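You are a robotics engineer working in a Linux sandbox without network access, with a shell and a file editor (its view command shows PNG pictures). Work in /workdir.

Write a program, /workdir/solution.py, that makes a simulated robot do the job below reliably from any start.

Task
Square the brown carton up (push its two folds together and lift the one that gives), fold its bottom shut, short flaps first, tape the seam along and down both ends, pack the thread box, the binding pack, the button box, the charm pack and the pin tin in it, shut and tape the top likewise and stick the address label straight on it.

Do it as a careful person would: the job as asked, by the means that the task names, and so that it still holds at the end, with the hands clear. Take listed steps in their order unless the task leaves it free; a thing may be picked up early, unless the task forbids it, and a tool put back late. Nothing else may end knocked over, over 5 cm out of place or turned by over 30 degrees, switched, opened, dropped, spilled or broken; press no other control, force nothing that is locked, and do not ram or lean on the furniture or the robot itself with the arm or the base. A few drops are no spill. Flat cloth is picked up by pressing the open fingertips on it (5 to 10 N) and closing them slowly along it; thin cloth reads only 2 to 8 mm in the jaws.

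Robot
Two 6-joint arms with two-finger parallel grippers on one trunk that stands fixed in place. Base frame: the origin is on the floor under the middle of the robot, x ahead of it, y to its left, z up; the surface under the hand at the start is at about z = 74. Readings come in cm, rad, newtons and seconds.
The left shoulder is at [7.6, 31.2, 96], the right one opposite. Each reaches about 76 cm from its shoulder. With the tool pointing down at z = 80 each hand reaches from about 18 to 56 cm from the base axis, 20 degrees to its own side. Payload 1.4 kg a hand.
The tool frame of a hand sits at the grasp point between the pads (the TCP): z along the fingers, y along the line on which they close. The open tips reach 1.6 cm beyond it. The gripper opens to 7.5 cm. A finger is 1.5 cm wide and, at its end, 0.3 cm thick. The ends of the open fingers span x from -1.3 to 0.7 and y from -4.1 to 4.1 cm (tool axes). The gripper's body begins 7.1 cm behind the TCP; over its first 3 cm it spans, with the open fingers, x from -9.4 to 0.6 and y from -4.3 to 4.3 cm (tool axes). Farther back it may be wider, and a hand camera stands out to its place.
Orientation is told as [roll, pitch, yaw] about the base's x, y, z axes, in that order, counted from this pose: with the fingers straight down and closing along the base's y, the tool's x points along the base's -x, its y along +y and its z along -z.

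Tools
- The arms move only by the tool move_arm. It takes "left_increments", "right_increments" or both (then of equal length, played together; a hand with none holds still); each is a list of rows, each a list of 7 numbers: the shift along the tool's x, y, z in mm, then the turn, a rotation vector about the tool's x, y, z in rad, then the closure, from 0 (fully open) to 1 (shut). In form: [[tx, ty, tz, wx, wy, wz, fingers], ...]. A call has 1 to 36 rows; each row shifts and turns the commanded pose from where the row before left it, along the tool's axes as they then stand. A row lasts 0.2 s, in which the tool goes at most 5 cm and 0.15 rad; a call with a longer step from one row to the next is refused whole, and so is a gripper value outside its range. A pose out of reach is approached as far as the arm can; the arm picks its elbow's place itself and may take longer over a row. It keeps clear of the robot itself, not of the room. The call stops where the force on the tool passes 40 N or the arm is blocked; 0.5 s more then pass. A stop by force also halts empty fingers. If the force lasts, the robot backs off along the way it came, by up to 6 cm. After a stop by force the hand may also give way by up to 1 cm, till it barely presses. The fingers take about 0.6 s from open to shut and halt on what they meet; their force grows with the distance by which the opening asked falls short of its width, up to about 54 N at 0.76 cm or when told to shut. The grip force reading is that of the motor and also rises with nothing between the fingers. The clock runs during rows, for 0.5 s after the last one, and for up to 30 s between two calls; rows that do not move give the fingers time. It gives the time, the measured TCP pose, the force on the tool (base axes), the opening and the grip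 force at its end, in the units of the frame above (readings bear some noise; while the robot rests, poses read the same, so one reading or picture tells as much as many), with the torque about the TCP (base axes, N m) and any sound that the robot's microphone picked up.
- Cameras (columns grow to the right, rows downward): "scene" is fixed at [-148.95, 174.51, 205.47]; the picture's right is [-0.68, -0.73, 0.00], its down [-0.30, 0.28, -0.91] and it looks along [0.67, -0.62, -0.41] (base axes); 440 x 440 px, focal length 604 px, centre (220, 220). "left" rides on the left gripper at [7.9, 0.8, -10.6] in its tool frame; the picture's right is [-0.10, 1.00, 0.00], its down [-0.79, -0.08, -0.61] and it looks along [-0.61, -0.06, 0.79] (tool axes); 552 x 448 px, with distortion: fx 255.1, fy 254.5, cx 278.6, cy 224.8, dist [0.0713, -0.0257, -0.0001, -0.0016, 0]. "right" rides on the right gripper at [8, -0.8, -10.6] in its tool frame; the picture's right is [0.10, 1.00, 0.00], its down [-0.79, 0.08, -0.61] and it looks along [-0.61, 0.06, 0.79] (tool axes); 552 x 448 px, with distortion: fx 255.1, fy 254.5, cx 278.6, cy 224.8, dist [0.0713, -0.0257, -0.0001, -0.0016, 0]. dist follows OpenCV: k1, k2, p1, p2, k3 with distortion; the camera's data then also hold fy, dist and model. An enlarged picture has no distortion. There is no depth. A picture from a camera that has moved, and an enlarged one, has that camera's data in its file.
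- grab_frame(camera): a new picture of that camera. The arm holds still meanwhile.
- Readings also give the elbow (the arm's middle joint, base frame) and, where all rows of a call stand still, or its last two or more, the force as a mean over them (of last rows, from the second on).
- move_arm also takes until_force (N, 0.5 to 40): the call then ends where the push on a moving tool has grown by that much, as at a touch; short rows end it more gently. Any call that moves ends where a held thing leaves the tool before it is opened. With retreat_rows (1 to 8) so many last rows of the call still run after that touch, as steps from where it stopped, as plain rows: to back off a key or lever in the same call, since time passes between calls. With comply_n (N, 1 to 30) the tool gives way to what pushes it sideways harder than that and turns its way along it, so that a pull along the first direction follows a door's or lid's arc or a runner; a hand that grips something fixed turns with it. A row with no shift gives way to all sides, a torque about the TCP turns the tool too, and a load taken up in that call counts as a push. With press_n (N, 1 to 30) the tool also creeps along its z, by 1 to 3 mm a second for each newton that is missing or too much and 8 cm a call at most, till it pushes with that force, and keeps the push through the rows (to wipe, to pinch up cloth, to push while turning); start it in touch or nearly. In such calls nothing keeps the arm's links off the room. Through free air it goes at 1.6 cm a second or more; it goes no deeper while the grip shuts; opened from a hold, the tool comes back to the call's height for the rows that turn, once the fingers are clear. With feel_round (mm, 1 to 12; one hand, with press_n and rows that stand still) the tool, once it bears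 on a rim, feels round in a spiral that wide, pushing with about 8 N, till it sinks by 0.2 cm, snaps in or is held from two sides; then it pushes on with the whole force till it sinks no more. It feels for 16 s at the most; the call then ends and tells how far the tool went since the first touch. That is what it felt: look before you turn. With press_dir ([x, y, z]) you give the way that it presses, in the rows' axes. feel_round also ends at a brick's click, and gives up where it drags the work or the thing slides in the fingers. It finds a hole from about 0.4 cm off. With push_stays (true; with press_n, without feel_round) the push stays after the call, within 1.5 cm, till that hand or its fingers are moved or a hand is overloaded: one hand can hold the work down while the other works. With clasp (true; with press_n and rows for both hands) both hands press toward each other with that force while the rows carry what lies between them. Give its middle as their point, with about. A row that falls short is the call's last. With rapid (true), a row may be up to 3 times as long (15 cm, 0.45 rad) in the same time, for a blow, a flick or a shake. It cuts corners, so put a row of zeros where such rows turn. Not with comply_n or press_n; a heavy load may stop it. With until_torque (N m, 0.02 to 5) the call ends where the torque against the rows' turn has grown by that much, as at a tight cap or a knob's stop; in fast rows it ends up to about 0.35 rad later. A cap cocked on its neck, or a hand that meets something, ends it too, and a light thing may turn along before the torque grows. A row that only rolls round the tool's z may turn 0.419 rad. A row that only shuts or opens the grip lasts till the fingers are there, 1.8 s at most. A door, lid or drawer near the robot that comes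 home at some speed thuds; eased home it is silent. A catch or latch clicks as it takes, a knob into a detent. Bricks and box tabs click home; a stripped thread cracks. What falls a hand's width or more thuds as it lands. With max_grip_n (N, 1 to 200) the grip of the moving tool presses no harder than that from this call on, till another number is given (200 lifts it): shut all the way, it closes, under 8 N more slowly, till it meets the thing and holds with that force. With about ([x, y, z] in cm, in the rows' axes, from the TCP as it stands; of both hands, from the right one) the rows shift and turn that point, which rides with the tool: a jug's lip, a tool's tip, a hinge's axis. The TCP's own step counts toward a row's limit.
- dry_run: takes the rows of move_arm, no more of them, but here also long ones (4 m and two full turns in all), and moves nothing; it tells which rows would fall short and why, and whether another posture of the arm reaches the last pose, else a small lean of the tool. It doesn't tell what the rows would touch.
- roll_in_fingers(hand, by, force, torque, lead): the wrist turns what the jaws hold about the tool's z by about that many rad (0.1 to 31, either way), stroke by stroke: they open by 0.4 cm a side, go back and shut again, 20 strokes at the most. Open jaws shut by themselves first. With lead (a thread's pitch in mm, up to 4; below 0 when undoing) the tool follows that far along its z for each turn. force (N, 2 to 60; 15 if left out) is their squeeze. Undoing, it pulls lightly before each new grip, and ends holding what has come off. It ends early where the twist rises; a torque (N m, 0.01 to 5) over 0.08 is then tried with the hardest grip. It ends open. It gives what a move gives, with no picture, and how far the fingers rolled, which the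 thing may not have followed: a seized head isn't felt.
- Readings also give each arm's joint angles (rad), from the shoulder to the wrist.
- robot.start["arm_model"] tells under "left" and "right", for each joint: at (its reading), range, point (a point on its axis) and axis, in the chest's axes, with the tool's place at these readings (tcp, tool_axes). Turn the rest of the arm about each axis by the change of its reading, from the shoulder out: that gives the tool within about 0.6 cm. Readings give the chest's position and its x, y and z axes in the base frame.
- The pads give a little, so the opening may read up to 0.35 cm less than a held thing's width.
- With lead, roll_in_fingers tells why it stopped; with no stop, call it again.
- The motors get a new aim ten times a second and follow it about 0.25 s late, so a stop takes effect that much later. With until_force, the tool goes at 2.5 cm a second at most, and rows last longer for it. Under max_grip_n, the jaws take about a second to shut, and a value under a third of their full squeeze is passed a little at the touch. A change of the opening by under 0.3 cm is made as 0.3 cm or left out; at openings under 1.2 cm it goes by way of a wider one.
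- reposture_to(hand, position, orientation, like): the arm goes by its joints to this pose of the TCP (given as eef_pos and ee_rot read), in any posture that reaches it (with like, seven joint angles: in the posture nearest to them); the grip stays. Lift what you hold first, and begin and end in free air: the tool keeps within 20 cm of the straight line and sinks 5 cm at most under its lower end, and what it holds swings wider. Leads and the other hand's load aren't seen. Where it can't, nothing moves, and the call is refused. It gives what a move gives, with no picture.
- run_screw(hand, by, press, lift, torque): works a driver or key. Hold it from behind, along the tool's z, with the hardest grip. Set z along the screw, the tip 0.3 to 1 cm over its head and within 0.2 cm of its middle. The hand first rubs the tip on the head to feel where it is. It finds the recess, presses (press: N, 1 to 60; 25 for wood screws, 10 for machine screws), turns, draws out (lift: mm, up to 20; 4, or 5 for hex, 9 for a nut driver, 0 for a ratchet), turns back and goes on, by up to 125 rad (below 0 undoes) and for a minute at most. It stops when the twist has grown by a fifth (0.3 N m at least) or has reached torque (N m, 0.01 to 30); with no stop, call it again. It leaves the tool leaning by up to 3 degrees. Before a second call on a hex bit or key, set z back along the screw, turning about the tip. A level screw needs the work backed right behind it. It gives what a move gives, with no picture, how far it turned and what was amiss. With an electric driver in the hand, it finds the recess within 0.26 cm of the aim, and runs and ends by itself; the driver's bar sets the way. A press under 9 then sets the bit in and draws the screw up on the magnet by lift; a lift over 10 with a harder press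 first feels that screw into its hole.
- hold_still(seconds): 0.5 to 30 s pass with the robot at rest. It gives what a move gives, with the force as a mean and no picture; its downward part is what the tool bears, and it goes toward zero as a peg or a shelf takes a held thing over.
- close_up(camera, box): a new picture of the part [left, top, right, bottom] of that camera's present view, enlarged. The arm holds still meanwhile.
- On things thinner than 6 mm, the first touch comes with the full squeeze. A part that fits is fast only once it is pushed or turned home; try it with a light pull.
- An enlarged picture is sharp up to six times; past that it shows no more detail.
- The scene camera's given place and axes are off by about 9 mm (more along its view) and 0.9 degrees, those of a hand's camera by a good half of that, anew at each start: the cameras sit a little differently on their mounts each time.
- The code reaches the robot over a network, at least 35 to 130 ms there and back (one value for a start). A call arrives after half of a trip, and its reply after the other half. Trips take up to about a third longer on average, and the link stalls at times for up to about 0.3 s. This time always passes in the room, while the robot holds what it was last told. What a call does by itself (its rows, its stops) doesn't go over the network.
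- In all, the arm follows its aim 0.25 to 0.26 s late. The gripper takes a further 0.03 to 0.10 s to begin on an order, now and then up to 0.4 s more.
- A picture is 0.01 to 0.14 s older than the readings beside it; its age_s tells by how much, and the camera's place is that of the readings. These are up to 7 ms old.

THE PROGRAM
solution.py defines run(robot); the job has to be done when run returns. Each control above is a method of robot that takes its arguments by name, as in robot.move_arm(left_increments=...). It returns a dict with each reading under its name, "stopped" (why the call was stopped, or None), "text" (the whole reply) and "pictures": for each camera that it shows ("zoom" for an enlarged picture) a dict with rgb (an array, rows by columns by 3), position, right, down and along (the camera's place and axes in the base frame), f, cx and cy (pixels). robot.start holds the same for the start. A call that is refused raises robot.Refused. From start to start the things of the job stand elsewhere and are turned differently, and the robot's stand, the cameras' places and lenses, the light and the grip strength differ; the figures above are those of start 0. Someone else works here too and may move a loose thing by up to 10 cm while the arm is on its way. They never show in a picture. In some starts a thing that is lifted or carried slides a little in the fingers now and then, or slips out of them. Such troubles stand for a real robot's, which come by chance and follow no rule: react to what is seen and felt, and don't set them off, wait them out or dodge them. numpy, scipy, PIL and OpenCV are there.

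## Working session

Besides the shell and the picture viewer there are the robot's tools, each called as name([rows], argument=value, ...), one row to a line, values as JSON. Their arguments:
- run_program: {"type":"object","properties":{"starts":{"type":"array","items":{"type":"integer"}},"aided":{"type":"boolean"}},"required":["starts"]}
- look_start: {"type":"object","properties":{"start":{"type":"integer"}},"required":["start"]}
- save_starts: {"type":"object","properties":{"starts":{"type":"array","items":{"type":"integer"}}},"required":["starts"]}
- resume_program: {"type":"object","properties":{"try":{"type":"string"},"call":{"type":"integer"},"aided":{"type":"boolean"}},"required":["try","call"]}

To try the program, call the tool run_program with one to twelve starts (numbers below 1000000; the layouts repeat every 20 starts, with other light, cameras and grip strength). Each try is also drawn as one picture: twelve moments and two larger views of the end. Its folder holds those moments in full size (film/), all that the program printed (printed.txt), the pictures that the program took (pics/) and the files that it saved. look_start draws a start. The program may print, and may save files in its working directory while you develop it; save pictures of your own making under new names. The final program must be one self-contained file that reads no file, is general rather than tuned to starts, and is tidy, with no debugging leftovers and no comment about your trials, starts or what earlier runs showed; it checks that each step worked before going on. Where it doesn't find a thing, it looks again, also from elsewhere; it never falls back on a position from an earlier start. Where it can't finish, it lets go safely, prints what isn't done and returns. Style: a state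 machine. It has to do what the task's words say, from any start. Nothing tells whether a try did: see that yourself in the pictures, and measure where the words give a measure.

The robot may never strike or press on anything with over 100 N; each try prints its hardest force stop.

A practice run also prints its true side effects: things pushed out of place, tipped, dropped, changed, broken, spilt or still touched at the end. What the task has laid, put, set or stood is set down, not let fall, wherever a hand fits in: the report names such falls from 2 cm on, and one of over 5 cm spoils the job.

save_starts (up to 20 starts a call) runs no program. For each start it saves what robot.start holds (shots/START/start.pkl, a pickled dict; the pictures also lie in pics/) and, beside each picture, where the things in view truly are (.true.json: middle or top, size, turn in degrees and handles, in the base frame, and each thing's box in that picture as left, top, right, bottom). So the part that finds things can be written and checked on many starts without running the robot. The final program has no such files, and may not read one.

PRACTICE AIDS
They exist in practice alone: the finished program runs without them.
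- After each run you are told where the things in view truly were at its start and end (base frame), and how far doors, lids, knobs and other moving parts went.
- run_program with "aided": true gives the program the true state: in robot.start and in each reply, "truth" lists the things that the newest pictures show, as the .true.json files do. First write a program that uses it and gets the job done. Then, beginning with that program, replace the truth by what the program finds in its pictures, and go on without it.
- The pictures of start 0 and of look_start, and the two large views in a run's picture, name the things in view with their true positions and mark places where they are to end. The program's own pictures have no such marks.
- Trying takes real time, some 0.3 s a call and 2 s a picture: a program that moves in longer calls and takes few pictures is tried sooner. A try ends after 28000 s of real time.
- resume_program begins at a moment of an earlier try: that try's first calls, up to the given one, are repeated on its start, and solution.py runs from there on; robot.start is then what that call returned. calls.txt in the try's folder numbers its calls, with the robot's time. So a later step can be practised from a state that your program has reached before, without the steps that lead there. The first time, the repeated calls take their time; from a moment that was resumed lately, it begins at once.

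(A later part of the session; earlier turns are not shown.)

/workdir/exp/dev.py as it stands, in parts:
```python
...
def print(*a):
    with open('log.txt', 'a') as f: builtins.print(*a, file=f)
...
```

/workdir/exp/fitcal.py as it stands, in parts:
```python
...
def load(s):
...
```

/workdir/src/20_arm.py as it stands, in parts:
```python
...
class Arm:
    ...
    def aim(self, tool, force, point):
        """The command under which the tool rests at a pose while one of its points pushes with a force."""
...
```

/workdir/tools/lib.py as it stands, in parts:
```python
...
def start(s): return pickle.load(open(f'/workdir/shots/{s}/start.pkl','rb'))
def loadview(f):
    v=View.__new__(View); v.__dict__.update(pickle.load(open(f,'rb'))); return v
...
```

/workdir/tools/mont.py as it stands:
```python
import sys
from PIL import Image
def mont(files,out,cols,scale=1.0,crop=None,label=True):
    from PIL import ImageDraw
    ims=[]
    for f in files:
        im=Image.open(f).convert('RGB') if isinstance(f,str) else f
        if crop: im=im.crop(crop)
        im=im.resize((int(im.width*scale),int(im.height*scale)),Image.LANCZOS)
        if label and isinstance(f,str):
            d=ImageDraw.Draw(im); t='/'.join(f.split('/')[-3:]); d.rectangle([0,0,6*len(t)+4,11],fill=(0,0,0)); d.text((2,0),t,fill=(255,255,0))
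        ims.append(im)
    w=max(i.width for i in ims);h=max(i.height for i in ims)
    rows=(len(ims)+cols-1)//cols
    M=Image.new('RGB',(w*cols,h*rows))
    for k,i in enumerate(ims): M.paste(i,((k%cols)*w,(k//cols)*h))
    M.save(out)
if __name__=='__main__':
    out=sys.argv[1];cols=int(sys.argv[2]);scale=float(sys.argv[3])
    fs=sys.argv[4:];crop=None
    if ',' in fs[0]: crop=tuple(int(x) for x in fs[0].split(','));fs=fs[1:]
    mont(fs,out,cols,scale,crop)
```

View /workdir/v/a.png

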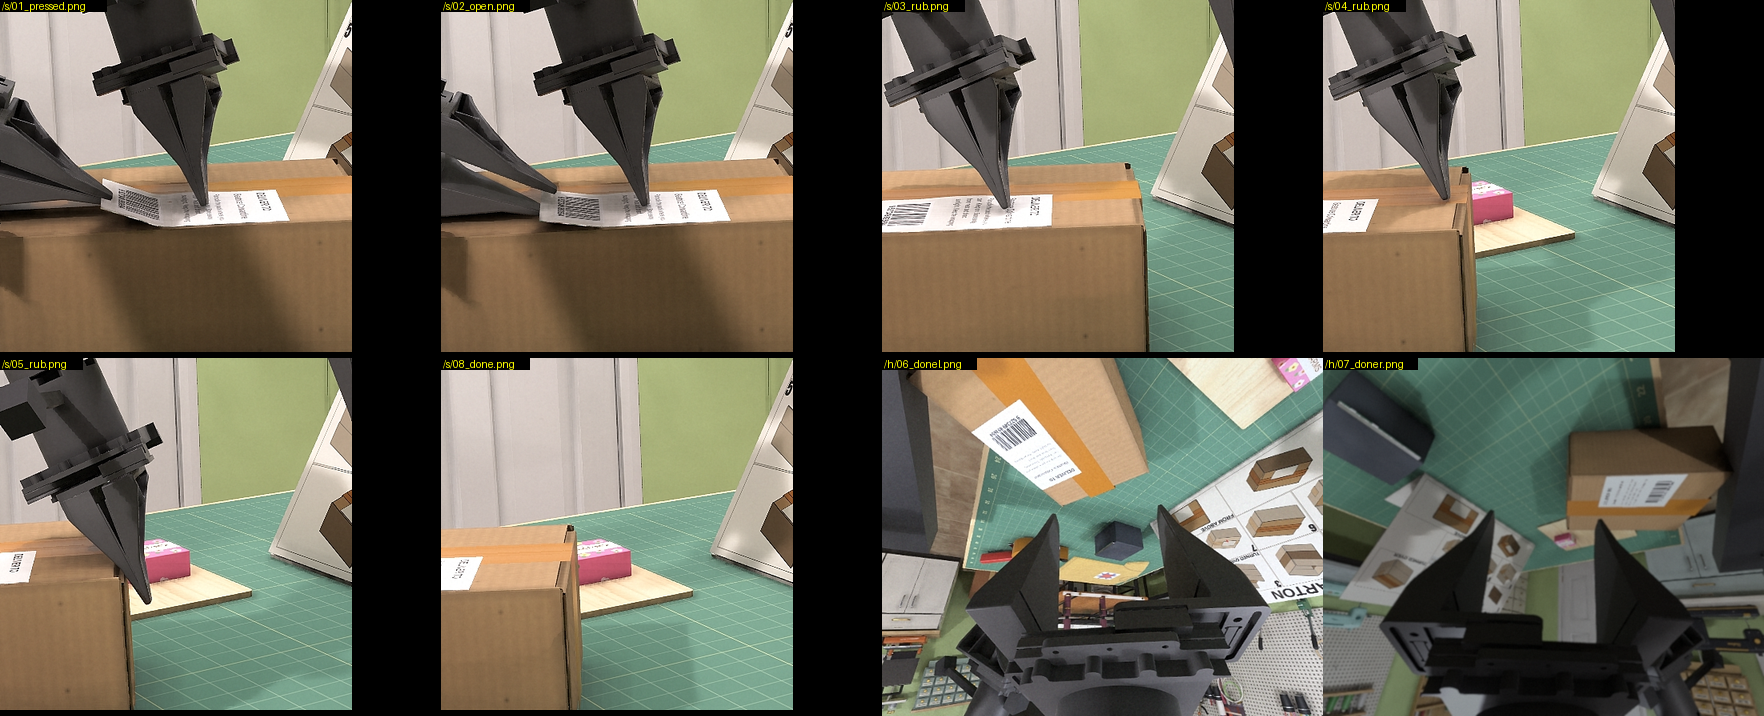

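```bash
cd /workdir
D=runs/054_start16; python3 tools/mont.py v/a.png 3 1 $D/h/0[1-8]*.png
```

```text
(no output)
```

View /workdir/v/a.png

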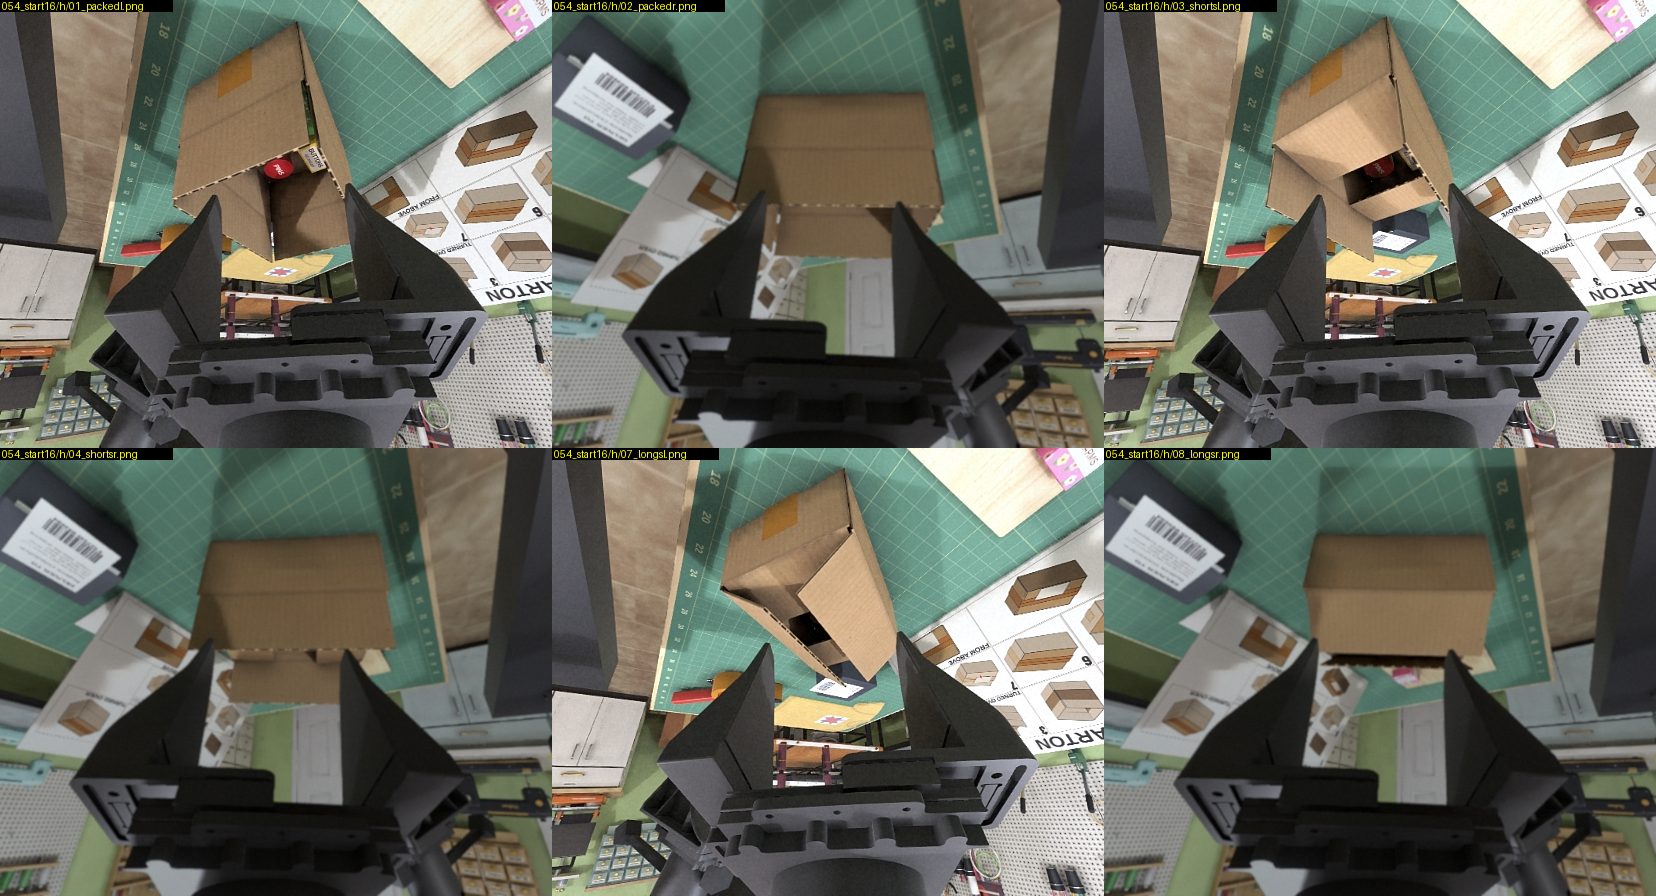

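```bash
cd /workdir && python3 - <<'EOF'
exec(open('tools/lib.py').read())
v=loadview('runs/054_start16/k/01_packedl.pkl'); T={t['name']:t for t in v.truth.values()}
for s in(16,):
    for t in start(16).get('truth') or json.load(open(glob.glob('shots/16/pics/*scene*.true.json')[0])): T.setdefault(t['name'],t)
for n,t in sorted(T.items()): print({k:x for k,x in t.items() if k not in('box',)})
EOF
```

```text
Traceback (most recent call last):
  File "<stdin>", line 4, in <module>
TypeError: string indices must be integers, not 'str'
```

```bash
cd /workdir && python3 - <<'EOF'
exec(open('tools/lib.py').read())
v=loadview('runs/054_start16/k/01_packedl.pkl'); T={t['name']:t for t in v.truth.values()}
for n,t in sorted(T.items()): print({k:x for k,x in t.items() if k not in('box',)})
j=json.load(open(glob.glob('shots/16/pics/*scene*.true.json')[0])); print(j.keys() if isinstance(j,dict) else len(j))
for k,l in j.items():
  if isinstance(l,list):
    for t in l:
        if isinstance(t,dict) and ('gun' in t.get('name','') or 'goal' in str(t)): print(k,{k:x for k,x in t.items() if k not in('box',)})
EOF
```

```text
{'name': 'address label', 'centre': [59.9, -31.0, 81.5], 'size': [7.6, 11.4, 0.0], 'yaw': -90.0, 'tilt': 0, 'foot_top_z': [81.4, 81.6]}
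{'name': 'binding pack', 'centre': [42.1, -2.8, 75.7], 'size': [9.5, 4.5, 2.0], 'yaw': -38.0, 'tilt': 3, 'foot_top_z': [74.4, 77.0]}
{'name': 'brown carton', 'centre': [46.6, -0.3, 79.2], 'size': [23.0, 10.1, 0.4], 'yaw': -30.0, 'tilt': 90, 'foot_top_z': [74.2, 84.3]}
{'name': 'brown carton back bottom flap', 'centre': [40.7, -11.1, 74.2], 'handles': [[45.6, -10.2, 74.2]], 'moves': 'turns', 'axis': [0.86, -0.51, 0.0], 'pivot': [38.6, -14.6, 74.2], 'now': 90.0, 'shut_open': [90.0, 0.0]}
{'name': 'brown carton back top flap', 'centre': [38.7, -14.5, 88.4], 'handles': [[38.7, -14.5, 91.6]], 'moves': 'turns', 'axis': [-0.86, 0.51, 0.0], 'pivot': [38.6, -14.6, 84.3], 'now': 1.1, 'shut_open': [90.0, 0.0]}
{'name': 'brown carton back wall', 'centre': [38.6, -14.6, 79.2], 'moves': 'turns', 'axis': [0.0, 0.0, -1.0], 'pivot': [48.7, -20.3, 79.2], 'now': 91.4, 'shut_open': [90.0, 0.0]}
{'name': 'brown carton front top flap', 'centre': [46.6, -0.3, 88.4], 'handles': [[46.6, -0.2, 91.6]], 'moves': 'turns', 'axis': [0.86, -0.51, 0.0], 'pivot': [46.6, -0.3, 84.3], 'now': -0.6, 'shut_open': [90.0, 0.0]}
{'name': 'brown carton left bottom flap', 'centre': [36.1, -3.5, 74.6], 'handles': [[37.7, -7.3, 74.5]], 'moves': 'turns', 'axis': [-0.48, -0.88, 0.0], 'pivot': [32.5, -1.6, 74.6], 'now': 89.8, 'shut_open': [90.0, 0.0]}
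{'name': 'brown carton left top flap', 'centre': [32.5, -1.6, 88.0], 'handles': [[32.5, -1.6, 91.2]], 'moves': 'turns', 'axis': [0.48, 0.88, 0.0], 'pivot': [32.5, -1.6, 83.9], 'now': 0.0, 'shut_open': [90.0, 0.0]}
{'name': 'brown carton left wall', 'centre': [32.5, -1.6, 79.2], 'moves': 'turns', 'axis': [0.0, 0.0, -1.0], 'pivot': [28.8, -8.7, 79.2], 'now': 88.6, 'shut_open': [90.0, 0.0]}
{'name': 'brown carton right top flap', 'centre': [52.7, -13.4, 88.0], 'handles': [[52.7, -13.4, 91.2]], 'moves': 'turns', 'axis': [-0.48, -0.88, 0.0], 'pivot': [52.7, -13.4, 83.9], 'now': -0.0, 'shut_open': [90.0, 0.0]}
{'name': 'brown carton right wall', 'centre': [52.7, -13.4, 79.2], 'moves': 'turns', 'axis': [0.0, 0.0, -1.0], 'pivot': [56.4, -6.3, 79.2], 'now': 88.6, 'shut_open': [90.0, 0.0]}
{'name': 'button box', 'centre': [50.2, -7.5, 76.0], 'size': [6.8, 4.2, 2.6], 'yaw': -29.0, 'tilt': 0, 'foot_top_z': [74.7, 77.3]}
{'name': 'charm pack', 'centre': [55.2, 20.5, 75.8], 'size': [5.6, 5.6, 2.4], 'yaw': -90.0, 'tilt': 0, 'foot_top_z': [74.6, 77.0]}
{'name': 'order board', 'centre': [47.2, 20.5, 74.3], 'size': [20.0, 26.0, 0.6], 'yaw': -90.0, 'tilt': 0, 'foot_top_z': [74.0, 74.6]}
{'name': 'pin tin', 'centre': [46.5, -13.4, 75.9], 'size': [5.4, 5.4, 2.3], 'yaw': -32.0, 'tilt': 0, 'foot_top_z': [74.7, 77.0]}
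dict_keys(['time_s', 'things'])
```

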